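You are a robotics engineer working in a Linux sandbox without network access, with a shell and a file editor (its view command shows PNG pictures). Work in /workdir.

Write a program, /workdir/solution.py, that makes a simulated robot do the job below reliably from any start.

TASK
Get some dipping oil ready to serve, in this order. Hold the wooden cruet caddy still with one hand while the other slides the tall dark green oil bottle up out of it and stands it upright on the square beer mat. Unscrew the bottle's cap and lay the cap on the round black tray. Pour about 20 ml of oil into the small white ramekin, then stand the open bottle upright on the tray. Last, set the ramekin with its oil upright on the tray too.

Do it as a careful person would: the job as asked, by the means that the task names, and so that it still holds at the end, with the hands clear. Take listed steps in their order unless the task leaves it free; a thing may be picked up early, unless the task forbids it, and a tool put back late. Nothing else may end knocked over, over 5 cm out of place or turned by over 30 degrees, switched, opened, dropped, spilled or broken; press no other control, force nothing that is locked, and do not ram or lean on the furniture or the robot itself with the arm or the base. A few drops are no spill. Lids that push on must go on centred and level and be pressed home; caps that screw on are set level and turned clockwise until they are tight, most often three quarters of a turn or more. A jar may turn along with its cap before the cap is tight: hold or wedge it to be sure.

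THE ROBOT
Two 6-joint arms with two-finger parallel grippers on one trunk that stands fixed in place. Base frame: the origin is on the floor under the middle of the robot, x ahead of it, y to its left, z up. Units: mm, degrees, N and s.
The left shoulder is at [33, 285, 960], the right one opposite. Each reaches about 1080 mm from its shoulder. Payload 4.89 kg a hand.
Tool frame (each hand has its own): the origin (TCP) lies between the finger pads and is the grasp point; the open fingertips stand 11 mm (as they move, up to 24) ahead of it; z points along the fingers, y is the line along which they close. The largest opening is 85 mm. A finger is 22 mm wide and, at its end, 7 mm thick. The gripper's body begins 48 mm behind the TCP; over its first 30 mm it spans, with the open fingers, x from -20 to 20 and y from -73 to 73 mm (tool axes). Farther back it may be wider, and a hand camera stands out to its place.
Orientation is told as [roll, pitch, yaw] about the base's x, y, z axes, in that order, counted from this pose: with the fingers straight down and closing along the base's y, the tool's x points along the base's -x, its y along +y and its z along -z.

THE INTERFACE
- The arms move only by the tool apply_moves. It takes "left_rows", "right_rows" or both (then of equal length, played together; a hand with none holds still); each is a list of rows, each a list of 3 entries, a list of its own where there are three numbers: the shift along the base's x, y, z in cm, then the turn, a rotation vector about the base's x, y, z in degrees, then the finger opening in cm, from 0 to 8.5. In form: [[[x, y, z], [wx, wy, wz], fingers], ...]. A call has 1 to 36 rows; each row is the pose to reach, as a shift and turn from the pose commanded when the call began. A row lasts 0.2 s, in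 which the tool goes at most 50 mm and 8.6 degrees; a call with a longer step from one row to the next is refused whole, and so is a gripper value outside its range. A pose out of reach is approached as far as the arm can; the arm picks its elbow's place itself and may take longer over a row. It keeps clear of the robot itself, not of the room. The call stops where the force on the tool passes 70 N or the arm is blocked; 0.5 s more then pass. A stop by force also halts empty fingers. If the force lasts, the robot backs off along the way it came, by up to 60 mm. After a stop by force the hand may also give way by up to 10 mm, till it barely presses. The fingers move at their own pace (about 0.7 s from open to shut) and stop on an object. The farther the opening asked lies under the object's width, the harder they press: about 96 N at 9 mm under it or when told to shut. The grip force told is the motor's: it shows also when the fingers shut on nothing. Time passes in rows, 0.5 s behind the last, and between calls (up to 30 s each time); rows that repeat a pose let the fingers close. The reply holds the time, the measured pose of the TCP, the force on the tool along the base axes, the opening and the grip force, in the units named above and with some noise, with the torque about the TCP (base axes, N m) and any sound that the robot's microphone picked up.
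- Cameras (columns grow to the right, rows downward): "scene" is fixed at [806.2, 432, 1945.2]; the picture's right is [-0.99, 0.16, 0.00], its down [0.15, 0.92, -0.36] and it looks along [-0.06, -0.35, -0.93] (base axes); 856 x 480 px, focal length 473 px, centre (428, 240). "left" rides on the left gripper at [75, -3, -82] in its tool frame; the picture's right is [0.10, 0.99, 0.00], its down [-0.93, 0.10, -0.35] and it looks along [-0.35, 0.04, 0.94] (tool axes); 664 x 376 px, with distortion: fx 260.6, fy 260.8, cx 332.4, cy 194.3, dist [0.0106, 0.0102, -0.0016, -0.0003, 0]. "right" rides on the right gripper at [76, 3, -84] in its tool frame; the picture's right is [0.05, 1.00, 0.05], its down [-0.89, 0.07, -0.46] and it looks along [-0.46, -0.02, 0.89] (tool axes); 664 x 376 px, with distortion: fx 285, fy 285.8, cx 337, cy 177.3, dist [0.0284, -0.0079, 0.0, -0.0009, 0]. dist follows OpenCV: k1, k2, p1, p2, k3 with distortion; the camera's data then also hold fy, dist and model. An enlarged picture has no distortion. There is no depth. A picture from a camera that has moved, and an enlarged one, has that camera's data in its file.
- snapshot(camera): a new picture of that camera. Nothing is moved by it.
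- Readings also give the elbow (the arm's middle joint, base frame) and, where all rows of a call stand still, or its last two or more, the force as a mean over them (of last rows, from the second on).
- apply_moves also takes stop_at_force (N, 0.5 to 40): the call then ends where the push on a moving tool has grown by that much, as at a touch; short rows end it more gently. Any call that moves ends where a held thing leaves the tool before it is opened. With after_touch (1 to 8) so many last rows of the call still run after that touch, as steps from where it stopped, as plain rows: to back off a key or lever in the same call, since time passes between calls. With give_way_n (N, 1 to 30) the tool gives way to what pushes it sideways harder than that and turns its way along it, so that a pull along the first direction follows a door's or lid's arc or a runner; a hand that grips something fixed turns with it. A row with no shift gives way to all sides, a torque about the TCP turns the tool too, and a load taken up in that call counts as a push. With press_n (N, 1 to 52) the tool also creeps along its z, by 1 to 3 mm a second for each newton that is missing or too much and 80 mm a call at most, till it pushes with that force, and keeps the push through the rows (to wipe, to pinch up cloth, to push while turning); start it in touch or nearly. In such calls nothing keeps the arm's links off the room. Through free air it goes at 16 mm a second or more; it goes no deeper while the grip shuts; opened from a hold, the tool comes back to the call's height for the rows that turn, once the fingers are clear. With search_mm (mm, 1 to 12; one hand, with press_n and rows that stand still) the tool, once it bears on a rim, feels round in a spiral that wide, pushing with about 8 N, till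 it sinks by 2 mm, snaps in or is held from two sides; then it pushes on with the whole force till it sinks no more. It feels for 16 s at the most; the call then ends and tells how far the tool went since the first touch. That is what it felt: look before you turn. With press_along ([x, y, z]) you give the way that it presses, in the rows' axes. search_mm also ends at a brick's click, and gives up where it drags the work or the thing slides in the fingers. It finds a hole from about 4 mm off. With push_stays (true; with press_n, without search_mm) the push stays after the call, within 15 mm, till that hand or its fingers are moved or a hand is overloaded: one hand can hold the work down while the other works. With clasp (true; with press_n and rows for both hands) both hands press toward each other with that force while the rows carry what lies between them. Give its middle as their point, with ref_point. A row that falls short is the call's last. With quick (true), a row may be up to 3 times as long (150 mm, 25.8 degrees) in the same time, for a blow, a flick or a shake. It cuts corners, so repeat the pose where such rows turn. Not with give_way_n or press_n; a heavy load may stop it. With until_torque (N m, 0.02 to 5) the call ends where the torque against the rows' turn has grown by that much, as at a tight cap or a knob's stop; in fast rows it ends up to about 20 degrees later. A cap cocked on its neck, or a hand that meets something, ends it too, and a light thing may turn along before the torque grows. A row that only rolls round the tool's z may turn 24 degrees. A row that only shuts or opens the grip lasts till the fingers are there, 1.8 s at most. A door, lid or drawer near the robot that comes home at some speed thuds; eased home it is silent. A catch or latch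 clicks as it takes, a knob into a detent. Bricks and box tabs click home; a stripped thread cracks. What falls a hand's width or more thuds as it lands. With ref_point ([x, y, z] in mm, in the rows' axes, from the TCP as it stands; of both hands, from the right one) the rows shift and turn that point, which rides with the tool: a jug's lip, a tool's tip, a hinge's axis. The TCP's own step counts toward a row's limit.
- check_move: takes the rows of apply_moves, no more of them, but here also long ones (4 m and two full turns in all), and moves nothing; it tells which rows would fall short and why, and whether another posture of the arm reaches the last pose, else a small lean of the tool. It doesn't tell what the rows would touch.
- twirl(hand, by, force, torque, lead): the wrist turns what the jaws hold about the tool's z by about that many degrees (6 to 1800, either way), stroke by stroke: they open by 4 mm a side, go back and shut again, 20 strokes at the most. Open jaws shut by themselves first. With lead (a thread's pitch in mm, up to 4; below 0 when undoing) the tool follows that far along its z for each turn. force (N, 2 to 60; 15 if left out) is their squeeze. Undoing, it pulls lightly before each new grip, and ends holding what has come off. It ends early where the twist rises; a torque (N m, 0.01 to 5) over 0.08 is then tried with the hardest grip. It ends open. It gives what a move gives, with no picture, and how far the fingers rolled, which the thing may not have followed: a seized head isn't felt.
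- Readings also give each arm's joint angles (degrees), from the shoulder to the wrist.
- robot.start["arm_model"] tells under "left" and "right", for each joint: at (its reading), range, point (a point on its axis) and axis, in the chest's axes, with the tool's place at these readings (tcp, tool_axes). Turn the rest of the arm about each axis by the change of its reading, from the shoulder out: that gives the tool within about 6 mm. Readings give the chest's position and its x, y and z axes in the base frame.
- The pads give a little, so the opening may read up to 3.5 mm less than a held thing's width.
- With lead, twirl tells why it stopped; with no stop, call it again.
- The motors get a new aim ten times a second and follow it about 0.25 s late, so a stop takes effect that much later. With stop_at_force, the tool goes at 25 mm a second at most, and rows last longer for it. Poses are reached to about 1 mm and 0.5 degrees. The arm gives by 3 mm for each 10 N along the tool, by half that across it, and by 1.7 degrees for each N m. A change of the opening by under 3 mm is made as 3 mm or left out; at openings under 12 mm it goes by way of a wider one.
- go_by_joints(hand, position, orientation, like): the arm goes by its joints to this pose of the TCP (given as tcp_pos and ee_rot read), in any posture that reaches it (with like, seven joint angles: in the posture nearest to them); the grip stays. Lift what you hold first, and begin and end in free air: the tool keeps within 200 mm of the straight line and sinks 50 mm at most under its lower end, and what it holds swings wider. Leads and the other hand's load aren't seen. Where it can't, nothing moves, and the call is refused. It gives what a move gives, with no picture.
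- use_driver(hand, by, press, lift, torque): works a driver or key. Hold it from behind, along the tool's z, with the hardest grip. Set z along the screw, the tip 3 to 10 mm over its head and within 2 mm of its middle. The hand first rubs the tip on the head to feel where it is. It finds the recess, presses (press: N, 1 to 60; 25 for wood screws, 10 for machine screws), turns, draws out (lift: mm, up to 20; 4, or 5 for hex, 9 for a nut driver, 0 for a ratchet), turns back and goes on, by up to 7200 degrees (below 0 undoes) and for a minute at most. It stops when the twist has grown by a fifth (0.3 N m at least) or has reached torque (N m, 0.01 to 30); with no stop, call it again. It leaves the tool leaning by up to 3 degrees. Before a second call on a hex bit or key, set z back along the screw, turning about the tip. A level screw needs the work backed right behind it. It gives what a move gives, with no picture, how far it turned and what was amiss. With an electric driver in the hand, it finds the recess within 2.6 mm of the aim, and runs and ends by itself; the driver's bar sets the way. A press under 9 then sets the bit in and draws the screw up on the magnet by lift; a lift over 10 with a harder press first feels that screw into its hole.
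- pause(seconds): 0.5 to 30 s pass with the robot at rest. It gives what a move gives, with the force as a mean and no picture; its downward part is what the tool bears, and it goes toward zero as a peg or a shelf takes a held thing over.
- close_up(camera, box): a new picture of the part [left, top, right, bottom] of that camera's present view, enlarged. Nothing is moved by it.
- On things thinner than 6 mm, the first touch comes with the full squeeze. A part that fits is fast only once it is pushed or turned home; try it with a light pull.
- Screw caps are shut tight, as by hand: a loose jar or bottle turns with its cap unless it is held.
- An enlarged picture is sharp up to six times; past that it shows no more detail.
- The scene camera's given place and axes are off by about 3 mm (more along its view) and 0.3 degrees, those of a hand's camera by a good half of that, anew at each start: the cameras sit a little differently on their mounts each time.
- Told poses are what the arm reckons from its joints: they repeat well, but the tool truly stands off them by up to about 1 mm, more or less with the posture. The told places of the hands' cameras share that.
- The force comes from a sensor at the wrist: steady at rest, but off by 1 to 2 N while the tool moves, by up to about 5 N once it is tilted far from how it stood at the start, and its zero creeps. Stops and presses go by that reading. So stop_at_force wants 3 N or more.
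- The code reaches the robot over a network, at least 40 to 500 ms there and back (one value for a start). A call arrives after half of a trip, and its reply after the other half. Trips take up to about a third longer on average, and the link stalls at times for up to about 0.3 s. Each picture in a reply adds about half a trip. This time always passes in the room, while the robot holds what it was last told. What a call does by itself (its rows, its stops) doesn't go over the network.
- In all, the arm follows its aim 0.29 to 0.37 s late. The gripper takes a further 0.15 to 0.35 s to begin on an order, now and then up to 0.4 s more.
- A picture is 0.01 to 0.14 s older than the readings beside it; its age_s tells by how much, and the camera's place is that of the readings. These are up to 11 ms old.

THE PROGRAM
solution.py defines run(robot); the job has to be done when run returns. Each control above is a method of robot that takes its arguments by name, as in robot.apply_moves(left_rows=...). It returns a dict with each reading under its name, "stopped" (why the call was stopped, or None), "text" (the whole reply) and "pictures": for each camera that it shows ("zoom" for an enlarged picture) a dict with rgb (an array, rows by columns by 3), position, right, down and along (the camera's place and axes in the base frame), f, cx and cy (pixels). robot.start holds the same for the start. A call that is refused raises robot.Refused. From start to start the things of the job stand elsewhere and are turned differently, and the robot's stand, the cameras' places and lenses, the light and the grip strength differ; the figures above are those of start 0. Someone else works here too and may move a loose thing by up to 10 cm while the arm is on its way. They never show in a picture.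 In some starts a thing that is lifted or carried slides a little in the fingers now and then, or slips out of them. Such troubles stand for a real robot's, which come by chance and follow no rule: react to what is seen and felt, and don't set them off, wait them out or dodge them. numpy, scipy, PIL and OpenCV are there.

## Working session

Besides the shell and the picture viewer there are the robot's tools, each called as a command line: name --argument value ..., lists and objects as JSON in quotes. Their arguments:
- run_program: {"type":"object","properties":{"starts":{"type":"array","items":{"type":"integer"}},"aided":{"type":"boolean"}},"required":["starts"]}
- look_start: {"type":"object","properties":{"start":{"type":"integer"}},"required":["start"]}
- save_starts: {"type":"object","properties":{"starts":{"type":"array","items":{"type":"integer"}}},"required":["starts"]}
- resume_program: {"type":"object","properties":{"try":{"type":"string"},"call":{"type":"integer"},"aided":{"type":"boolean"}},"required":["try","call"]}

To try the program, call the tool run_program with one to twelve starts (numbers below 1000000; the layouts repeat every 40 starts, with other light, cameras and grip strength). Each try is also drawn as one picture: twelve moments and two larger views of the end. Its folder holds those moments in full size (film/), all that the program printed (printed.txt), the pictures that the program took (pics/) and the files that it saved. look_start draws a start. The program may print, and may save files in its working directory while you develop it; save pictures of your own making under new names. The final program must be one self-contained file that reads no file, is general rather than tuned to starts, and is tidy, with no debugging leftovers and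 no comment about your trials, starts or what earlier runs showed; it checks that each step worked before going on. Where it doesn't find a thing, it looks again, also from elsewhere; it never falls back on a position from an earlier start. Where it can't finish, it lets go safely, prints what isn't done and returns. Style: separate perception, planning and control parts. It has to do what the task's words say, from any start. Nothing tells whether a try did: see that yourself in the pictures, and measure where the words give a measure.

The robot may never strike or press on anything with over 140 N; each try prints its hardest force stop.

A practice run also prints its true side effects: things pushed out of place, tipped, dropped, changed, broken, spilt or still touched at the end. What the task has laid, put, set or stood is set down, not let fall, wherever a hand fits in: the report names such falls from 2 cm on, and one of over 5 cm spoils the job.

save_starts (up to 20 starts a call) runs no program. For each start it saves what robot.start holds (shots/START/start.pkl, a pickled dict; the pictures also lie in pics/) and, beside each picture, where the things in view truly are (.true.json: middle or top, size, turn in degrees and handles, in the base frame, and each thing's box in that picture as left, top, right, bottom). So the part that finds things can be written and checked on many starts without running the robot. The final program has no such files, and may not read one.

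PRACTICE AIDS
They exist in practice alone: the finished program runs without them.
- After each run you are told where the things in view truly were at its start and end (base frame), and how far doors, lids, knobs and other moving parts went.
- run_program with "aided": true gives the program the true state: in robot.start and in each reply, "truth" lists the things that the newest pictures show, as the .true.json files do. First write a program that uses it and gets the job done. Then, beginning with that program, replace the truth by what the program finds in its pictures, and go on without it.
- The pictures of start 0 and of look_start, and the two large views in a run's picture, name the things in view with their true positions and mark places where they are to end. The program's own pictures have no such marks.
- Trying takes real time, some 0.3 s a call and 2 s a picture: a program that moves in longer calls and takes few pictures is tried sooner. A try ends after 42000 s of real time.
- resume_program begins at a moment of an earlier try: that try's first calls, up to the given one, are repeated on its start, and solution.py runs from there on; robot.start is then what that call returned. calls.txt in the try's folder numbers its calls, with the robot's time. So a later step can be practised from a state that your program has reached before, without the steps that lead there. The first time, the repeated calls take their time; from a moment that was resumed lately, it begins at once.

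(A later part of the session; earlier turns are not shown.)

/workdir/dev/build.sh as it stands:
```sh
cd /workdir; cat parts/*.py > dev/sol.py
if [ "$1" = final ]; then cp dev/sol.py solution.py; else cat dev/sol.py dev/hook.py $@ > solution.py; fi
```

```bash
cd /workdir; cat parts/40_job.py; cat dev/hook.py
```

```text
# =============================================================================
# The job
# =============================================================================

MOVED = 14.0        # a thing that is found farther than this from where it was needs a new plan
ATTEMPTS = 4


def displacement(before, after, point):
    return norm(transform(after @ inverse(before), point[None])[0] - point)


class Job:
    """The steps of the job; each takes up the work wherever an earlier attempt left it."""

    def __init__(self, robot):
        self.robot, self.world = robot, World(robot.start)
        self.eyes, self.hands = Eyes(robot, self.world), Hands(robot, self.world)
        self.caddy_home = None      # where the caddy was slid from
        self.dosing = Dosing()

    # ---- getting about and looking

    def free_hands(self):
        return [hand for hand in HANDS if hand not in self.world.held]

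    def stand_back(self, hand, sweep=NO_BALLS):
        """Takes a free hand to a lookout that is clear of the other arm and of what that will sweep."""
        goal = plan_lookout(self.world, hand, np.vstack([sweep, self.world.arm_balls(OTHER[hand])]))
        if norm(origin(goal) - origin(self.world.tools[hand])) > 10.0:
            self.hands.travel(hand, goal, OPEN)

    def go_to(self, stance, goal, opening=None):
        if OTHER[stance.hand] not in self.world.held:
            self.stand_back(OTHER[stance.hand], stance.sweep(Space(self.world, stance.hand)))
        self.hands.travel(stance.hand, goal, opening)

    def look_around(self, target, without=()):
        """Takes the free hands to one view of a target after another, pausing at each."""
        for elevation, distance in ((45.0, 400.0), (65.0, 480.0), (35.0, 600.0)):
            for hand in self.free_hands():
                space = Space(self.world, hand, others=self.world.arm_balls(OTHER[hand]))
                sight_space = Space(self.world, hand, without, self.world.arm_balls(OTHER[hand]))
                poses, merits = viewpoints(sight_space, target + 40.0 * EZ, [distance], [elevation], 10.0)
                merits = space.rate(poses[:, None], gripper_balls(OPEN), merits)
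                if np.isfinite(merits.max()):
                    self.hands.travel(hand, poses[merits.argmax()], OPEN)
                    yield hand

    def find(self, name):
        """Brings a thing's pose up to date, from other viewpoints if need be."""
        if self.eyes.locate(name):
            return
        middle = transform(self.world.poses[name], self.eyes.outline(name).middle[None])[0]
        if not any(self.eyes.locate(name, 160.0) for _ in self.look_around(middle, (name, "caddy", "bottle"))):
            raise Failure(f"the {name} is not to be seen")

    def has_slid(self, hand):
        """Tells whether a hand holds the bottle and that has slid in its fingers; the grip is then corrected."""
        pose = self.eyes.bottle_slide(hand) if self.world.holder("bottle") == hand else None
        if pose is not None:
            self.hands.note_slide(hand, pose)
        return pose is not None

    def survey(self):
        world, eyes = self.world, self.eyes
        names = ("mat", "ramekin", "tray", "caddy")
        world.poses, world.table_z, eyes.scene_error = {}, USUAL_TABLE_HEIGHT, np.zeros(3)
        overview = eyes.snapshot("scene")
        for name in names[:3]:
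            world.poses.update((name, pose) for pose in eyes.scan(overview, name)[:1])
        if not world.poses:
            raise Failure("none of the things is to be seen")
        world.outline_work()
        world.poses = {}
        for hand in HANDS:
            self.stand_back(hand)

        views, groups = [eyes.snapshot(camera) for camera in ("scene", *HANDS)], {}
        for name in names:
            elsewhere = (eyes.snapshot(hand) for hand in self.look_around(world.middle + 250.0 * EZ, names))
            groups[name] = eyes.discover(name, chain(views, elsewhere))
            if not groups[name]:
                raise Failure(f"the {name} is not to be seen")
            world.table_z = np.average([origin(pose)[2] for pose in world.poses.values()],
                                       weights=[1 / eyes.doubts[found][2, 2] for found in world.poses])
        eyes.chart(groups, views)
        elsewhere = self.look_around(world.position("caddy") + 180.0 * EZ, names)
        if not any(eyes.discover_bottle() for _ in chain([None], elsewhere)):
            raise Failure("the bottle is not to be seen")

    # ---- taking and setting down

    def take(self, name, plan):
        """Grips a thing as planned, following it if it is moved, and lifts it; returns the hand."""
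        world, hands = self.world, self.hands
        for _ in range(ATTEMPTS):
            stance, before = plan(), world.poses[name]
            self.go_to(stance, stance.way_in[0], stance.grip.opening)
            self.find(name)
            stayed = norm(origin(world.tools[stance.hand]) - origin(stance.way_in[0])) < MOVED
            if stayed and displacement(before, world.poses[name], origin(stance.path[0])) < MOVED:
                break
        else:
            raise Failure(f"the {name} does not stay where it was seen")
        stance = stance.moved(world.poses[name] @ inverse(before))
        hands.reach_in(stance, 12.0)
        hands.close(stance.hand)
        self.lift(stance)
        return stance.hand

    def lift(self, stance):
        """Follows a stance's path, making up for a slide in the fingers before the load goes sideways."""
        hands, hand, heights = self.hands, stance.hand, origin(stance.path)[:, 2]
        top = np.argmax(heights > heights.max() - 1.0)
        if top > 0:
            hands.trace(hand, stance.path[1:top + 1])
        if self.has_slid(hand):
            hands.trace(hand, stance.path[top:] @ inverse(stance.grip.pose) @ hands.grips[hand].pose, stop_at_force=12.0)
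        elif top < len(heights) - 1:
            hands.trace(hand, stance.path[top + 1:])

    def put(self, hand, plan, support=None):
        """Sets a hand's load down as planned, following the support if it is moved."""
        world, hands = self.world, self.hands
        name = hands.grips[hand].thing
        for _ in range(ATTEMPTS):
            stance, before = plan(), world.poses.get(support)
            self.go_to(stance, stance.path[-1])
            if self.has_slid(hand):
                continue
            if support:
                self.eyes.locate(support)
                shift = world.position(support) - origin(before)
                if norm(shift) > MOVED:
                    continue
                hands.trace(hand, frame(shift) @ stance.path[-1:])
            if hands.lower(hand, LIFT) < 8.0 or not self.has_slid(hand):
                return hands.release(hand)
        raise Failure(f"the {name} does not come to rest over its place")

    def recover(self):
        """Draws back a hand that was left empty or has no more need of the caddy, and finds what was dropped."""
        for hand, grip in list(self.hands.grips.items())[::-1]:
            if hand not in self.world.held or (grip.thing == "caddy" and not self.world.holder("bottle")):
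                self.hands.release(hand)
        for name in sorted(self.world.dropped):
            self.find(name)

    def let_go(self):
        """Sets down whatever is still held, at the nearest good place."""
        for hand, grip in list(self.hands.grips.items()):
            if grip.thing == "caddy":
                self.hands.release(hand)
            else:
                self.put(hand, lambda: plan_resting_place(self.world, hand, self.hands.grips[hand]))

    def relay(self, name, next_hand, grips):
        """Moves a thing, with whichever hand can, to where the next hand can take it with one of the grips."""
        world = self.world
        hand = world.holder(name) or self.take(name, lambda: best(
            [way for free in self.free_hands() for way in carrying(world, free, GRIPS[name], table_spots(world, name))],
            f"take the {name}"))
        self.put(hand, lambda: plan_relay(world, hand, self.hands.grips[hand], next_hand, grips))

    def fetch(self, name, hand, grips, positions):
        """Gets a thing into a hand, with a grip that can set it down at one of the positions."""
        world = self.world
        if world.holder(name) != hand:
            if world.holder(name) or not carrying(world, hand, grips, positions()):
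                self.relay(name, hand, grips)
            self.take(name, lambda: best(carrying(world, hand, grips, positions()), f"take the {name}"))

    def on_tray(self, name):
        return norm((self.world.position(name) - self.world.position("tray"))[:2]) < tray_room(self.world, name)

    def bring_to_tray(self, name, grips):
        world, hands = self.world, self.hands
        spots = lambda: tray_spots(world, name)
        if world.holder(name) or name in world.dropped or not self.on_tray(name):
            world.dropped.discard(name)
            self.find("tray")
            hand = world.holder(name)
            if hand is None:
                self.find(name)
                ways = [way for hand in HANDS for way in carrying(world, hand, grips, spots())]
                hand = ranked(ways)[0].hand if ways else tray_hand(world)
            elif not stances(Space(world, hand), hands.grips[hand], spots()):
                hand = OTHER[hand]
            self.fetch(name, hand, grips, spots)
            self.put(hand, lambda: plan_tray_place(world, hand, hands.grips[hand]), "tray")
        self.find(name)
        self.find("tray")
        if not self.on_tray(name):
            raise Failure(f"the {name} is not on the tray")

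    # ---- the steps

    def slide_caddy(self, goal):
        hand = self.take("caddy", lambda: best(caddy_slides(self.world, goal, 2.0), "slide the caddy"))
        self.hands.release(hand)
        self.find("caddy")

    def steady_caddy(self):
        """Takes hold of the caddy, after sliding it round if both hands cannot get at it; returns the hand."""
        world = self.world
        if world.holder("caddy"):
            self.hands.release(world.holder("caddy"))
        if not steadying_holds(world):
            if self.caddy_home is None:
                self.caddy_home = world.poses["caddy"]
            self.slide_caddy(plan_caddy_place(world))
        return self.take("caddy", lambda: best(steadying_holds(world), "hold the caddy"))

    def put_caddy_back(self):
        if self.caddy_home is not None:
            way = best(caddy_returns(self.world, self.caddy_home), "slide the caddy back")
            self.slide_caddy(way.path[-1] @ inverse(way.grip.pose))
            if not in_place(self.world.poses["caddy"], self.caddy_home, 1.5):
                raise Failure("the caddy is not back in its place")
            self.caddy_home = None

    def bottle_to_mat(self):
        world, hands = self.world, self.hands
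        on_mat = lambda: norm((world.position("bottle") - world.position("mat"))[:2]) < MAT_HALF - 28.0
        hand = world.holder("bottle")
        if hand is None and world.bottle_in_caddy():
            taker = OTHER[self.steady_caddy()]
            hand = self.take("bottle", lambda: best(extractions(world, taker), "draw out the bottle"))
        elif hand is None and not on_mat():
            hand = self.take("bottle", lambda: best(
                [way for free in self.free_hands() for way in carrying(world, free, NECK_GRIPS, mat_spots(world))],
                "take the bottle"))
        if hand:
            self.eyes.locate("mat")
            self.put(hand, lambda: best(mat_stances(Space(world, hand), hands.grips[hand]), "reach the mat"), "mat")
        if world.holder("caddy"):
            hands.release(world.holder("caddy"))
        self.find("bottle")
        self.find("mat")
        if not on_mat():
            raise Failure("the bottle is not on the mat")

    def grip_bottle(self):
        """Gets the bottle's body into the hand that is not on the tray's side, and returns that hand."""
        hand = OTHER[tray_hand(self.world)]
        self.fetch("bottle", hand, BODY_GRIPS, lambda: self.world.position("bottle"))
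        return hand

    def unscrew_cap(self):
        world, hands = self.world, self.hands
        if not world.capped:
            return
        holder = self.grip_bottle()
        opener = OTHER[holder]
        for _ in range(ATTEMPTS):
            stance = plan_unscrewing(world, holder, hands.grips[holder])
            self.go_to(stance, stance.path[0])
            if not self.has_slid(holder):
                break
        stance = best(cap_stances(Space(world, opener, ["bottle"]), world.poses["bottle"]), "reach the cap")
        hands.travel(opener, stance.way_in[0], CAP_GRIP.opening)
        world.poses["cap"] = stance.place
        if not self.eyes.locate("cap", 30.0, 1):
            raise Failure("the cap is not to be seen")
        stance = stance.moved(world.poses["cap"] @ inverse(stance.place))
        hands.reach_in(stance, 8.0)
        if not hands.unscrew(opener):
            raise Failure("the cap did not come off")
        world.capped = False
        hands.hold(opener)
        hands.trace(opener, [slide(EZ, 45.0) @ world.tools[opener]], 8.0)
        roll = world.arms[opener].posture(world.tools[opener])[0][5] * world.arms[opener].sign
        hands.follow(opener, world.tools[opener] @ turn(EZ, np.linspace(0.0, -roll, 12)))

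    def cap_to_tray(self):
        self.bring_to_tray("cap", [CAP_GRIP])

    def pour_oil(self):
        world, hands = self.world, self.hands
        hand = self.grip_bottle()
        watcher = OTHER[hand]
        self.stand_back(watcher)
        self.find("ramekin")
        if not pourings(world, hand):
            self.relay("bottle", hand, BODY_GRIPS)
            self.relay("ramekin", hand, RIM_GRIPS)
            self.grip_bottle()
        before, pouring = world.position("ramekin"), best(pourings(world, hand), "pour into the ramekin")
        hands.travel(hand, pouring.poses(world, POUR_TILTS[0]))
        hands.travel(watcher, plan_watch(world, pouring)[0], OPEN)
        try:
            self.lean(pouring, 60.0)
            self.find("ramekin")
            if norm(world.position("ramekin") - before) > MOVED:
                raise Failure("the ramekin is not where it was")
            self.dose(pouring, OilGauge(self.eyes, watcher))
        finally:
            if world.holder("bottle"):
                self.lean(pouring, POUR_TILTS[0])

    def lean(self, pouring, tilt):
        now = angle_between(self.world.poses["bottle"][:3, 2], EZ)
        tilts = np.linspace(now, tilt, 2 + int(abs(tilt - now) / 4.0))[1:]
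        self.hands.trace(pouring.hand, pouring.poses(self.world, tilts), 20.0)

    def dose(self, pouring, gauge):
        """Pours dash after dash until the ramekin holds enough."""
        dosing = self.dosing
        dosing.oil = gauge.read()
        self.lean(pouring, dosing.tilt - dosing.SWING)
        while dosing.oil < dosing.ENOUGH:
            if self.has_slid(pouring.hand):
                dosing.tilt -= 1.0
                self.lean(pouring, dosing.tilt - dosing.SWING)
            self.hands.follow(pouring.hand, pouring.poses(self.world, dosing.dash()))
            dosing.note(gauge.read())

    def bottle_to_tray(self):
        self.bring_to_tray("bottle", BODY_GRIPS)

    def ramekin_to_tray(self):
        self.bring_to_tray("ramekin", RIM_GRIPS)

    def clear_hands(self):
        for hand in sorted(self.free_hands(), key=lambda hand: -origin(self.world.tools[hand])[0]):
            self.stand_back(hand)

    def attempt(self, what, step, tries=ATTEMPTS):
        """Tries a step a few times; tells whether it was done."""
        for _ in range(tries):
            try:
                self.recover()
                step()
                return True
            except (Failure, self.robot.Refused) as trouble:
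                print(f"Trying to {what}: {trouble}")
        return False


def run(robot):
    job = Job(robot)
    steps = [("find the things", job.survey),
             ("stand the bottle on the beer mat", job.bottle_to_mat),
             ("unscrew the cap", job.unscrew_cap),
             ("lay the cap on the tray", job.cap_to_tray),
             ("pour the oil", job.pour_oil),
             ("stand the bottle on the tray", job.bottle_to_tray),
             ("set the ramekin on the tray", job.ramekin_to_tray)]
    tidying = [("leave the caddy in its place", job.put_caddy_back), ("take the hands away", job.clear_hands)]
    while steps and job.attempt(*steps[0]):
        if steps.pop(0)[1] == job.bottle_to_mat:
            job.attempt(*tidying[0], tries=1)
    if steps:
        job.attempt("let go", job.let_go)
    undone = [what for what, _ in steps] + [what for what, step in tidying if not job.attempt(what, step)]
    if undone:
        print("Not done:", "; ".join(undone))
    else:
        print(f"Done, with about {job.dosing.oil:.0f} ml of oil in the ramekin.")


# ---------------- DEV HOOK (not part of the final program)
import pickle, traceback
np.set_printoptions(linewidth=250, precision=1, suppress=True)
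_N = {'caddy': 'cruet caddy', 'mat': 'beer mat', 'tray': 'round tray', 'ramekin': 'ramekin', 'bottle': 'tall oil bottle', 'cap': 'lid'}
_T, _S = {}, {'n': 0}
_print = print
def _log(*a):
    with open('log.txt', 'a') as f: _print(*a, file=f)
def print(*a): _log('!!', *a); _print(f'#{_S["n"]}', *a)
def _mid(W, n): return transform(W.poses[n], np.array([[0, 0, {'bottle': 156.5, 'cap': 11, 'ramekin': 23, 'caddy': 192, 'tray': 11.5, 'mat': .8}[n]]]))[0]
def _err(W, n): return (_mid(W, n) - _T[_N[n]]['centre']) if _N[n] in _T and n in W.poses else ''
class _Spy:
    def __init__(s, r): s.r, s.start, s.Refused = r, r.start, r.Refused
    def __getattr__(s, k):
        def f(**a):
            r = getattr(s.r, k)(**a); _S['n'] += 1; W = _S['job'].world
            for o in r.get('truth') or []:
                p = _T.get(o['name']); _T[o['name']] = o
                n = next((n for n in _N if _N[n] == o['name']), None)
                if p and 'centre' in p and not any(W.holder(q) for q in W.parts(n)) and (norm(np.subtract(p['centre'], o['centre'])) > 9 or abs(p.get('tilt', 0) - o.get('tilt', 0)) > 4):
                    print('MOVED', o['name'], np.array(p['centre']), 'by', np.subtract(o['centre'], p['centre']), 'tilt', o.get('tilt'))
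            return r
        return f
def _wrap(cls, name):
    def deco(g):
        f = getattr(cls, name); setattr(cls, name, lambda *a, **k: g(f, *a, **k))
    return deco
@_wrap(Job, '__init__')
def _(f, self, robot): _S['job'] = self; f(self, robot)
@_wrap(Hands, 'call')
def _(f, self, control, **a):
    h = a.get('hand') or ('left' if 'left_rows' in a else 'right'); n = self.world.held.get(h, [None])[0]
    try: return f(self, control, **a)
    finally:
        r = self.reply; W = self.world
        extra = {k: v for k, v in r.items() if not k.startswith(('left_', 'right_', 'chest', 'time', 'text', 'truth', 'pict', 'stopped', 'left joints', 'right joints'))}
        e = _err(W, n) if n else ''
        _log(_S['n'], r['time_s'], h[0], [q.name for q in traceback.extract_stack() if q.name not in ('_', '<lambda>', 'play', 'follow', 'trace')][-1], len(a.get(h + '_rows', [])), np.array(r[h + '_tcp_pos']), 'F', np.array(r[h + '_force']), 'M', r[h + '_moment'], 'w', r[h + '_grip_width'], (r['stopped'] or '')[:110], extra or '',
              f'{n} off {e @ W.poses[n][:3, :3]} tilt {angle_between(W.poses[n][:3, 2], EZ):.1f}/{_T.get(_N[n], {}).get("tilt")}' if len(e) else '')
@_wrap(Eyes, 'sighting')
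def _(f, self, name, camera, *a, **k):
    r = f(self, name, camera, *a, **k); _S.setdefault('s', []).append(f'{camera[0]}#{_S["n"]}:' + (f'{r.match:.2f}/{r.in_sight:.2f}' if r else 'NONE')); return r
@_wrap(Eyes, 'locate')
def _(f, self, name, *a, **k):
    r = f(self, name, *a, **k); _log('  see', name, *_S.pop('s', []), len(r), self.world.position(name), 'err', _err(self.world, name), 'sd', np.sqrt(np.diag(self.doubts.get(name, ANYWHERE)))); return r
@_wrap(Eyes, 'look')
def _(f, self, camera, name, *a):
    r = f(self, camera, name, *a)
    if 'b' in _S: _S['b'].append((_S['n'], vars(r.view), self.screens(*self.world.parts(name))))
    return r
_fit_slide = fit_slide
def fit_slide(*a):
    r = _S['fit'] = _fit_slide(*a); return r
@_wrap(Eyes, 'bottle_slide')
def _(f, self, hand, *a):
    W = self.world; _S['b'] = []; r = f(self, hand, *a); b = _S.pop('b'); T = _T.get(_N['bottle']); Lid = _T.get('lid'); a, m = _S.pop('fit', (None, 0))
    _log('  slide', hand[0], *[f'{w["camera"][0]}#{n}' for n, w, _ in b], a, f'{m:.2f}', 'SLID' if r is not None else '')
    if r is not None: print('slid', a, round(m))
    if _KEEP and m > 11: pickle.dump(dict(hand=hand, views=b, pose=W.poses['bottle'], grip=W.held[hand][1], capped=W.capped, lowest=110.0 * W.bottle_in_caddy(), truth=T, lid=Lid), open(f'slide{_S["n"]:03d}.pkl', 'wb'))
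    return r
_KEEP = True
@_wrap(Dosing, 'note')
def _(f, self, oil):
    _log(f'  dash {self.tilt:.2f} x{self.rows} -> {oil:.1f}'); f(self, oil)
@_wrap(OilGauge, 'read')
def _(f, self):
    r = f(self); _log(f'  oil #{_S["n"]} {r:.1f}'); return r
@_wrap(Job, 'survey')
def _(f, self):
    f(self); W = self.world; _log('table', W.table_z, 'scene err', self.eyes.scene_error, 'clutter', len(W.clutter), 'tray', 350 * norm(W.poses['tray'][:3, 0]), _T.get('round tray', {}).get('size'), *[f'{n} {_err(W, n)}' for n in W.poses]); np.save('clutter.npy', W.clutter)
    if _SURVEY_ONLY: raise StopIteration
@_wrap(Job, 'attempt')
def _(f, self, what, *a, **k):
    _log('==', what); return f(self, what, *a, **k)
_run = run
_SURVEY_ONLY = False
def run(robot):
    try: _run(_Spy(robot))
    except StopIteration: pass
```

```bash
cd /workdir; sh dev/build.sh; python -c "import solution"; cat parts/10_see.py
```

```text
# =============================================================================
# Perception
# =============================================================================

class View:
    """A picture with the camera that took it."""

    def __init__(self, camera, picture):
        self.camera = camera
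        self.rgb = np.asarray(picture["rgb"])
        self.size = np.array(self.rgb.shape[1::-1])
        axes = np.column_stack([picture["right"], picture["down"], picture["along"]])
        self.pose = frame(picture["position"], Rotation.from_matrix(axes).as_matrix())
        self.focal = np.array([picture["f"], picture.get("fy", picture["f"])], float)
        self.centre = np.array([picture["cx"], picture["cy"]], float) - 0.5
        self.distortion = picture.get("dist")

    @property
    def eye(self):
        return origin(self.pose)

    def project(self, points):
        """Pixel coordinates and depths of points."""
        local = (np.asarray(points, float) - self.eye) @ self.pose[:3, :3]
        xy = local[..., :2] / np.maximum(local[..., 2:], 1.0)
        if self.distortion is not None:
            k1, k2, p1, p2, k3 = self.distortion
            x, y = np.moveaxis(np.clip(xy, -1.5, 1.5), -1, 0)
            r2 = x * x + y * y
            xy = xy * (1 + r2 * (k1 + r2 * (k2 + r2 * k3)))[..., None] + np.stack(
                [2 * p1 * x * y + p2 * (r2 + 2 * x * x), p1 * (r2 + 2 * y * y) + 2 * p2 * x * y], -1)
        return xy * self.focal + self.centre, local[..., 2]

    def pixels_per_mm(self, point):
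        return self.focal[0] / max(self.project(point)[1], 40.0)

    def log_colour(self, shrink=1.0, blur=1.0):
        """The picture in logarithms, where shade and colour cast only add a constant."""
        rgb = self.rgb.astype(np.float32)
        if shrink < 1.0:
            rgb = cv2.resize(rgb, None, fx=shrink, fy=shrink, interpolation=cv2.INTER_AREA)
        return np.log(cv2.GaussianBlur(rgb, (0, 0), blur) + 12.0)

    def nearness(self, balls):
        """For each pixel, 1 / the distance of the nearest of the balls (x, y, z, radius) that it shows."""
        image = np.zeros(self.rgb.shape[:2], np.float32)
        balls = balls[self.project(balls[:, :3])[1] > balls[:, 3] + 5.0]
        sight, distances = unit(balls[:, :3] - self.eye), norm(balls[:, :3] - self.eye)
        across = unit(np.cross(sight, self.pose[:3, 1]))
        circle = heading(np.arange(0, 360, 30))[:, :2] @ np.stack([across, np.cross(sight, across)], 1)
        corners = np.clip(self.project(balls[:, None, :3] + balls[:, None, 3:] * circle)[0], -2e4, 2e4)
        for index in np.argsort(-distances):
            cv2.fillConvexPoly(image, corners[index].round().astype(np.int32), 1 / distances[index])
        return cv2.dilate(image, np.ones((3, 3), np.uint8))

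    def shows(self, points, nearness):
        """Which of the points are in the picture, with nothing nearer in front of them."""
        return sample(nearness, self.project(points)[0], 1) * (norm(points - self.eye) + 20.0) < 1


def sample(image, uv, outside=None):
    """Bilinear samples of an image; beyond its border they repeat it, or take the value given."""
    flat = uv.reshape(-1, 2).astype(np.float32)
    padded = np.resize(flat, (len(flat) // 1024 + 1, 1024, 2))
    border = cv2.BORDER_REPLICATE if outside is None else cv2.BORDER_CONSTANT
    values = cv2.remap(image.astype(np.float32, copy=False), padded, None, cv2.INTER_LINEAR,
                       borderMode=border, borderValue=(outside or 0,) * 4)
    return values.reshape((-1,) + image.shape[2:])[:len(flat)].reshape(uv.shape[:-1] + image.shape[2:])


# How the inner side of an edge differs from the outer one, as weights of log red, green and blue.
WHITER, LIGHTER, DARKER, GREYER, WARMER, UNLIKE = range(6)
CONTRASTS = np.array([(0, .4, .6), (.6, .4, 0), (-.6, -.2, -.2), (-1.3, .1, .7),
                      (1.3, .5, -1.5), (.4, .3, .3)], np.float32)


class Outline:
    """The edges by which a thing is recognised.

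    Each is a point and a direction on a rod; the edge is that rod's right-hand
    silhouette.  It shows when the line of sight has a positive share along its facing.
    The roughness is how far the edges that a picture shows may lie off on the whole.
    """

    def __init__(self, *pieces, roughness=0.3):
        self.roughness = roughness
        columns = [np.concatenate(column) for column in zip(*pieces)]
        self.points, self.tangents, self.radii, self.kinds, self.facings = columns
        self.middle = (self.points.min(0) + self.points.max(0)) / 2

    @staticmethod
    def piece(curve, kind, radius=0.0, facing=(0, 0, 0)):
        points, tangents = curve
        return (points, tangents, np.broadcast_to(radius, len(points)),
                np.full(len(points), kind), np.broadcast_to(facing, points.shape))

    @staticmethod
    def rod(curve, kind, radius):
        return [Outline.piece((curve[0], sign * curve[1]), kind, radius) for sign in (1, -1)]

    def about(self, point):
        """The same outline in a frame whose origin is that point."""
        return Outline((self.points - point, self.tangents, self.radii, self.kinds, self.facings),
                       roughness=self.roughness)

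    def seen(self, view, pose):
        """Edge points, their pixels, outward pixel normals, and which of them show."""
        centres = transform(pose, self.points)
        sight = unit(centres - view.eye)
        tangents = unit(rotate(pose, self.tangents))
        outward = np.cross(sight, tangents)
        points = centres + self.radii[:, None] * unit(outward)
        uv, depth = view.project(points)
        along = unit(view.project(points + tangents)[0] - uv)
        shows = ((np.sum(rotate(pose, self.facings) * sight, -1) >= 0)
                 & (norm(outward) > 0.22) & (depth > 30.0))
        return points, uv, np.stack([-along[..., 1], along[..., 0]], -1), shows


def radial(curve):
    return unit(curve[0] * (1, 1, 0))


def ramekin_outline():
    rim = ring(RAMEKIN_RADIUS - RAMEKIN_BEAD, RAMEKIN_HEIGHT - RAMEKIN_BEAD, 56)
    foot = ring(40.2, 3.0, 40)
    return Outline(Outline.piece(rim, WHITER, RAMEKIN_BEAD, radial(rim) - 0.06 * EZ),
                   Outline.piece((rim[0][::2], -rim[1][::2]), UNLIKE, RAMEKIN_BEAD, -radial(rim)[::2]),
                   Outline.piece(foot, WHITER, 3.0, -radial(foot) + 0.1 * EZ))


def mat_outline():
    corners = np.array(rectangle(MAT_HALF, MAT_HALF, MAT_THICKNESS))
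    return Outline(*[Outline.piece(resample([0.88 * a + 0.12 * b, 0.12 * a + 0.88 * b], 6.0), WHITER)
                     for a, b in zip(corners[:-1], corners[1:])])


def tray_outline():
    return Outline(Outline.piece(ring(TRAY_RADIUS - 2.0, TRAY_RIM - 2.0, 72), GREYER, 2.0), roughness=2.0)


def caddy_outline():
    pieces = Outline.rod(resample(handle_curve(), 22.0), WARMER, ROD_RADIUS)
    inner = resample(rectangle(*(CADDY_HALF - CADDY_BOARD), CADDY_WALL - 1.0)[::-1], 19.0)
    outer = resample(rectangle(*CADDY_HALF, CADDY_WALL - 1.0), 20.5)
    return Outline(*pieces, Outline.piece(inner, LIGHTER),
                   Outline.piece(outer, UNLIKE, facing=np.cross(outer[1], EZ)), roughness=1.0)


def bottle_outline(capped, lowest=0.0):
    """The bottle from a height up: a caddy hides what is below its wall."""
    axis = resample([(lowest + 10.0) * EZ, 284.0 * EZ], 9.0)
    pieces = Outline.rod(axis, DARKER, np.interp(axis[0][:, 2], *BOTTLE_PROFILE.T))
    if capped:
        top = ring(CAP_RADIUS - 0.3, CAP_TOP, 16)
        pieces += Outline.rod(resample([297.0 * EZ, 314.0 * EZ], 5.0), UNLIKE, CAP_RADIUS)
        pieces += [Outline.piece(top, UNLIKE, facing=facing) for facing in (-EZ, -radial(top))]
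    else:
        lip, along = ring(11.0, BOTTLE_HEIGHT, 16)
        pieces += Outline.rod(resample([288.5 * EZ, 292.5 * EZ], 1.0), WHITER, COLLAR_RADIUS)
        pieces += [Outline.piece(ring(10.3, BOTTLE_HEIGHT, 28), DARKER, facing=-EZ),
                   Outline.piece((lip, -along), DARKER, facing=EZ - 0.5 * unit(lip * (1, 1, 0)))]
    if not lowest:
        foot = ring(26.5, 1.0, 20)
        pieces.append(Outline.piece(foot, DARKER, facing=-radial(foot)))
    return Outline(*pieces, roughness=0.8)


def cap_outline():
    return Outline(Outline.piece(ring(CAP_RADIUS - 0.2, CAP_HEIGHT, 28), UNLIKE),
                   *Outline.rod(resample([3.0 * EZ, 20.0 * EZ], 4.0), UNLIKE, CAP_RADIUS))


OUTLINES = {"ramekin": ramekin_outline(), "mat": mat_outline(), "tray": tray_outline(),
            "caddy": caddy_outline(), "cap": cap_outline()}
SEARCH_STEP, SEARCH_TILE, DIRECTIONS = 4.0, 60.0, 24
PULL_REACHES = (7.0, 5.0, 4.0, 3.0, 2.0, 2.0)
SLIDING = np.array([5.0, 18.0, 5.0])    # how far a thing may well shift (x, z) and turn (Y) between the fingers
PLAY = np.array([1.0, 1.0, 0.15])       # and how far it may be off without having slid
IN_VIEW = 0.35      # the least share of an outline that has to show


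def edge_agreement(colour, kind, normals, at=None, faint=0.02):
    """How well the gradient of one contrast fits outward normals: 0 .. 1, at pixels or everywhere."""
    channel = colour @ CONTRASTS[kind]
    slope = np.dstack([cv2.Sobel(channel, cv2.CV_32F, *order, scale=-1 / 8) for order in ((1, 0), (0, 1))])
    if at is not None:
        slope = sample(slope, at)
    slope /= np.sqrt(np.sum(slope * slope, -1, keepdims=True) + np.float32(faint ** 2))
    cosine = slope @ normals.T.astype(np.float32) if at is None else np.sum(slope * normals, -1)
    square = np.square(cosine if kind == UNLIKE else np.maximum(cosine, 0))
    return square * square


def nudge(pose, freedom, amounts):
    """A pose changed in its own frame: shifted (x, y, z), turned (X, Y, Z) or widened (s)."""
    for letter, amount in zip(freedom, amounts):
        if letter == "s":
            pose = pose @ np.diag([1 + amount / 100, 1 + amount / 100, 1, 1])
        else:
            axis = np.eye(3)["xyz".index(letter.lower())]
            pose = pose @ (slide(axis, amount) if letter.islower() else turn(axis, amount))
    return pose


def nearest_edges(colour, outline, uv, normals, reach):
    """For each edge of an outline: how many pixels outward the picture's edge lies, and its strength."""
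    offsets = np.linspace(-reach, reach, 33)
    profile = np.exp(sample(colour, uv[:, None] + offsets[:, None] * normals[:, None]))
    profile /= profile.mean(1, keepdims=True)
    slope = -np.gradient(np.einsum("msc,mc->ms", profile, CONTRASTS[outline.kinds]), offsets, axis=1)
    slope = np.where(outline.kinds[:, None] == UNLIKE, np.abs(slope), slope)
    peaks = (slope[:, 1:-1] >= slope[:, :-2]) & (slope[:, 1:-1] > slope[:, 2:])
    merit = peaks * np.maximum(slope[:, 1:-1], 0) * (1 - 0.7 * (offsets[1:-1] / reach) ** 2)
    rows, peak = np.arange(len(uv)), merit.argmax(1) + 1
    before, top, after = (slope[rows, peak + k] for k in (-1, 0, 1))
    fraction = np.clip(0.5 * (after - before) / np.maximum(2 * top - before - after, 1e-6), -1, 1)
    return offsets[peak] + fraction * (offsets[1] - offsets[0]), merit.max(1)


@dataclass
class Sighting:
    """Where a camera saw a thing or, with no camera, where it is remembered."""
    pose: np.ndarray
    doubt: np.ndarray       # covariance of the position
    match: float = 0.6      # share of the edges in sight that were found
    in_sight: float = 1.0   # share of the outline that nothing hides
    camera: str = None

    @property
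    def merit(self):
        return (self.match - 0.3) * self.in_sight ** 0.5

    @property
    def convincing(self):
        return self.in_sight > IN_VIEW and self.merit > 0.25


class Look:
    """An outline laid over a view near a pose; the balls may hide parts of it."""

    def __init__(self, view, outline, pose, balls):
        self.view, self.outline = view, outline
        middle = transform(pose, outline.middle[None])[0]
        self.distance, self.scale = norm(middle - view.eye), view.pixels_per_mm(middle)
        self.colour, self.nearness = view.log_colour(blur=max(0.7, 0.4 * self.scale)), view.nearness(balls)
        self.camera_doubt = 1.5 + 0.003 * self.distance
        self.shrink = min(1.0, 0.5 / self.scale)

    @cached_property
    def votes(self):
        """For each kind and direction of edge, a coarse map of where the view shows one; the last kind is blank."""
        colour = self.view.log_colour(self.shrink, 1.0)
        height, width = colour.shape[:2]
        mask = cv2.resize(self.nearness, (width, height), interpolation=cv2.INTER_NEAREST)[..., None] * self.distance < 1
        normals = heading(np.arange(DIRECTIONS) * 360.0 / DIRECTIONS)[:, :2]
        votes = np.zeros((len(CONTRASTS) + 1, DIRECTIONS, height + 2, width + 2), np.int8)
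        for kind in np.unique(self.outline.kinds):
            votes[kind, :, 1:-1, 1:-1] = np.moveaxis((edge_agreement(colour, kind, normals) - 0.2) * 100 * mask, -1, 0)
        return votes

    def scores(self, poses, steps=np.zeros((1, 2))):
        """The votes for the outline at each of the poses, shifted by each of the level steps."""
        points, uv, normal, shows = self.outline.seen(self.view, poses)
        if np.mean(np.all((uv > 0) & (uv < self.view.size), -1)) < 0.15:
            return np.zeros((len(poses), len(steps)), np.int32)
        height, width = self.votes.shape[2:]
        drift = np.stack([self.view.project(points + axis)[0] - uv for axis in (EX, EY)], -1) * self.shrink
        pixel = np.float32((uv + 0.5) * self.shrink + 1.0)[..., None] + np.float32(drift) @ np.float32(steps.T)
        direction = np.round(azimuth(normal) * DIRECTIONS / 360.0).astype(int) % DIRECTIONS
        layer = np.where(shows, self.outline.kinds, len(CONTRASTS)) * DIRECTIONS + direction
        index = (np.int32(layer[..., None]) * height + np.int32(np.clip(pixel[..., 1, :], 0, height - 1))) * width
        index += np.int32(np.clip(pixel[..., 0, :], 0, width - 1))
        return self.votes.take(index).sum(1, dtype=np.int32)

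    def search(self, poses, reach, keep=3):
        """The best matches among the poses, each shifted level by up to reach (x, y)."""
        reach, matches, found = np.broadcast_to(reach, 2), [], []
        steps = grid(*[spread(min(half, SEARCH_TILE / 2), SEARCH_STEP) for half in reach])
        for tile in grid(spread(reach[0], SEARCH_TILE), spread(reach[1], SEARCH_TILE)):
            total = self.scores(frame((*tile, 0)) @ poses, steps)
            which, step = np.unravel_index(total.argmax(), total.shape)
            matches.append((total.max(), frame((*tile + steps[step], 0)) @ poses[which]))
        for score, pose in sorted(matches, key=lambda match: -match[0]):
            if score > 0 and len(found) < keep and all(norm(origin(pose - other)) > 15.0 for other in found):
                found.append(pose)
        return found

    def pulls(self, pose, freedom, reach, offset=0.0):
        """For each edge: how far the view's edge lies outward, its weight, and how far the freedoms move it.

        Two more freedoms follow those named: the offset of the whole outline to the right and down, in mm.
        """
        points, uv, normals, shows = self.outline.seen(self.view, pose)
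        moved = [self.outline.seen(self.view, nudge(pose, letter, [0.1]))[1] - uv for letter in freedom]
        uv = uv + offset * self.scale
        gap, strength = nearest_edges(self.colour, self.outline, uv, normals, max(reach * self.scale, 2.0))
        weight = shows * self.view.shows(points, self.nearness) * np.minimum(strength / 0.03, 1.0)
        return gap / self.scale, weight, np.c_[np.einsum("kmc,mc->mk", moved, normals) / (0.1 * self.scale), normals]

    def tally(self, pose, offset=0.0):
        """Which edges face the camera, which of these nothing hides, and which of those the view has."""
        points, uv, normals, shows = self.outline.seen(self.view, pose)
        uv = uv + offset * self.scale
        gap, strength = nearest_edges(self.colour, self.outline, uv, normals, max(3.0 * self.scale, 2.5))
        agreement = np.zeros(len(uv))
        for kind in np.unique(self.outline.kinds):
            own = self.outline.kinds == kind
            agreement[own] = edge_agreement(self.colour, kind, normals[own], (uv + gap[:, None] * normals)[own], 0.012)
        visible = shows & self.view.shows(points, self.nearness)
        return shows, visible, visible & (strength > 0) & (np.abs(gap) < 0.5 + 1.2 * self.scale) & (agreement > 0.5)

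    def refine(self, pose, freedom):
        """Pulls the outline onto the edges of the view."""
        for reach in PULL_REACHES:
            gap, weight, slope = self.pulls(pose, freedom, reach)
            pose = nudge(pose, freedom, robust_step(gap, weight, slope[:, :-2], reach, np.full(len(freedom), 0.01)))
        shows, visible, found = self.tally(pose)
        slope = self.pulls(pose, "xyz" + freedom.strip("xyz"), 0.0)[2][found, :-2]
        slope /= (self.outline.roughness + 0.1 / self.scale) * max(shows.sum(), 1) ** 0.5
        doubt = np.linalg.inv(slope.T @ slope + 1e-4 * np.eye(slope.shape[1]))[:3, :3]
        doubt = pose[:3, :3] @ doubt @ pose[:3, :3].T + self.camera_doubt ** 2 * np.eye(3)
        return Sighting(pose, doubt, found.sum() / max(visible.sum(), 1), visible.sum() / max(shows.sum(), 1),
                        self.view.camera)

    def sight(self, poses, reach, freedom):
        """The best fit of the outline at the first of the poses or near any."""
        return max((self.refine(pose, freedom) for pose in (poses[0], *self.search(poses, reach))),
                   key=lambda fit: fit.merit)


def robust_step(gap, weight, slope, reach, stiffness, so_far=0.0):
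    """The change that best closes most of the gaps, against springs that pull all changes back to nothing."""
    change = np.zeros(len(stiffness))
    for _ in range(6):
        trusted = slope.T * weight / (1 + ((gap - slope @ change) / (0.35 * reach)) ** 2) ** 2
        change = np.linalg.solve(trusted @ slope + np.diag(stiffness), trusted @ gap - stiffness * so_far)
    return change


def settle_slide(looks, pose, guess, play):
    """Pulls a slide of about this play onto the edges of several looks; returns its merit, and the slide."""
    stiffness = (2.0 / np.r_[play, np.repeat([look.camera_doubt for look in looks], 2)]) ** 2
    amounts = np.r_[guess, np.zeros(2 * len(looks))]
    offsets = amounts[3:].reshape(-1, 2)
    for reach in PULL_REACHES:
        slid = nudge(pose, "xzY", amounts)
        gaps, weights, slopes = zip(*[look.pulls(slid, "xzY", reach, at) for look, at in zip(looks, offsets)])
        slope = np.c_[np.vstack(slopes)[:, :3], block_diag(*[part[:, 3:] for part in slopes])]
        amounts += robust_step(np.concatenate(gaps), np.concatenate(weights), slope, reach, stiffness, amounts)
    _, visible, found = np.hstack([look.tally(nudge(pose, "xzY", amounts), at) for look, at in zip(looks, offsets)])
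    return found.sum() - 0.3 * visible.sum() - 0.15 * stiffness @ amounts ** 2, amounts[:3]


def fit_slide(looks, pose):
    """How a thing has slid (x, z, Y) between fingers that close along its y, and how many more edges fit that way."""
    guesses = grid(spread(12.0, 4.0), np.arange(-48.0, 21.0, 4.0), spread(14.0, 1.2))
    poses = pose @ frame(guesses[:, :2] @ (EX, EZ)) @ turn(EY, guesses[:, 2])
    scores = sum(look.scores(poses)[:, 0] for look in looks) / 100 - 0.3 * norm(guesses / SLIDING) ** 2
    fits, guess = [], np.zeros(3)
    for _ in range(5):
        fits.append(settle_slide(looks, pose, guess, SLIDING))
        scores[norm((guesses - guess) / SLIDING) < 0.9] = -np.inf
        guess = guesses[scores.argmax()]
    merit, amounts = max(fits, key=lambda fit: fit[0])
    return amounts, merit - settle_slide(looks, pose, np.zeros(3), PLAY)[0]


def variants(name, pose):
    """The ways a thing can be turned where it stands, and what a fit may change about them."""
    if name == "caddy":
        return pose @ turn(EZ, np.arange(0.0, 180.0, 5.0)), "xyZ"
    if name == "mat":
        return pose @ turn(EZ, np.arange(0.0, 90.0, 7.5)), "xyZ"
    return pose[None], "xy"
```

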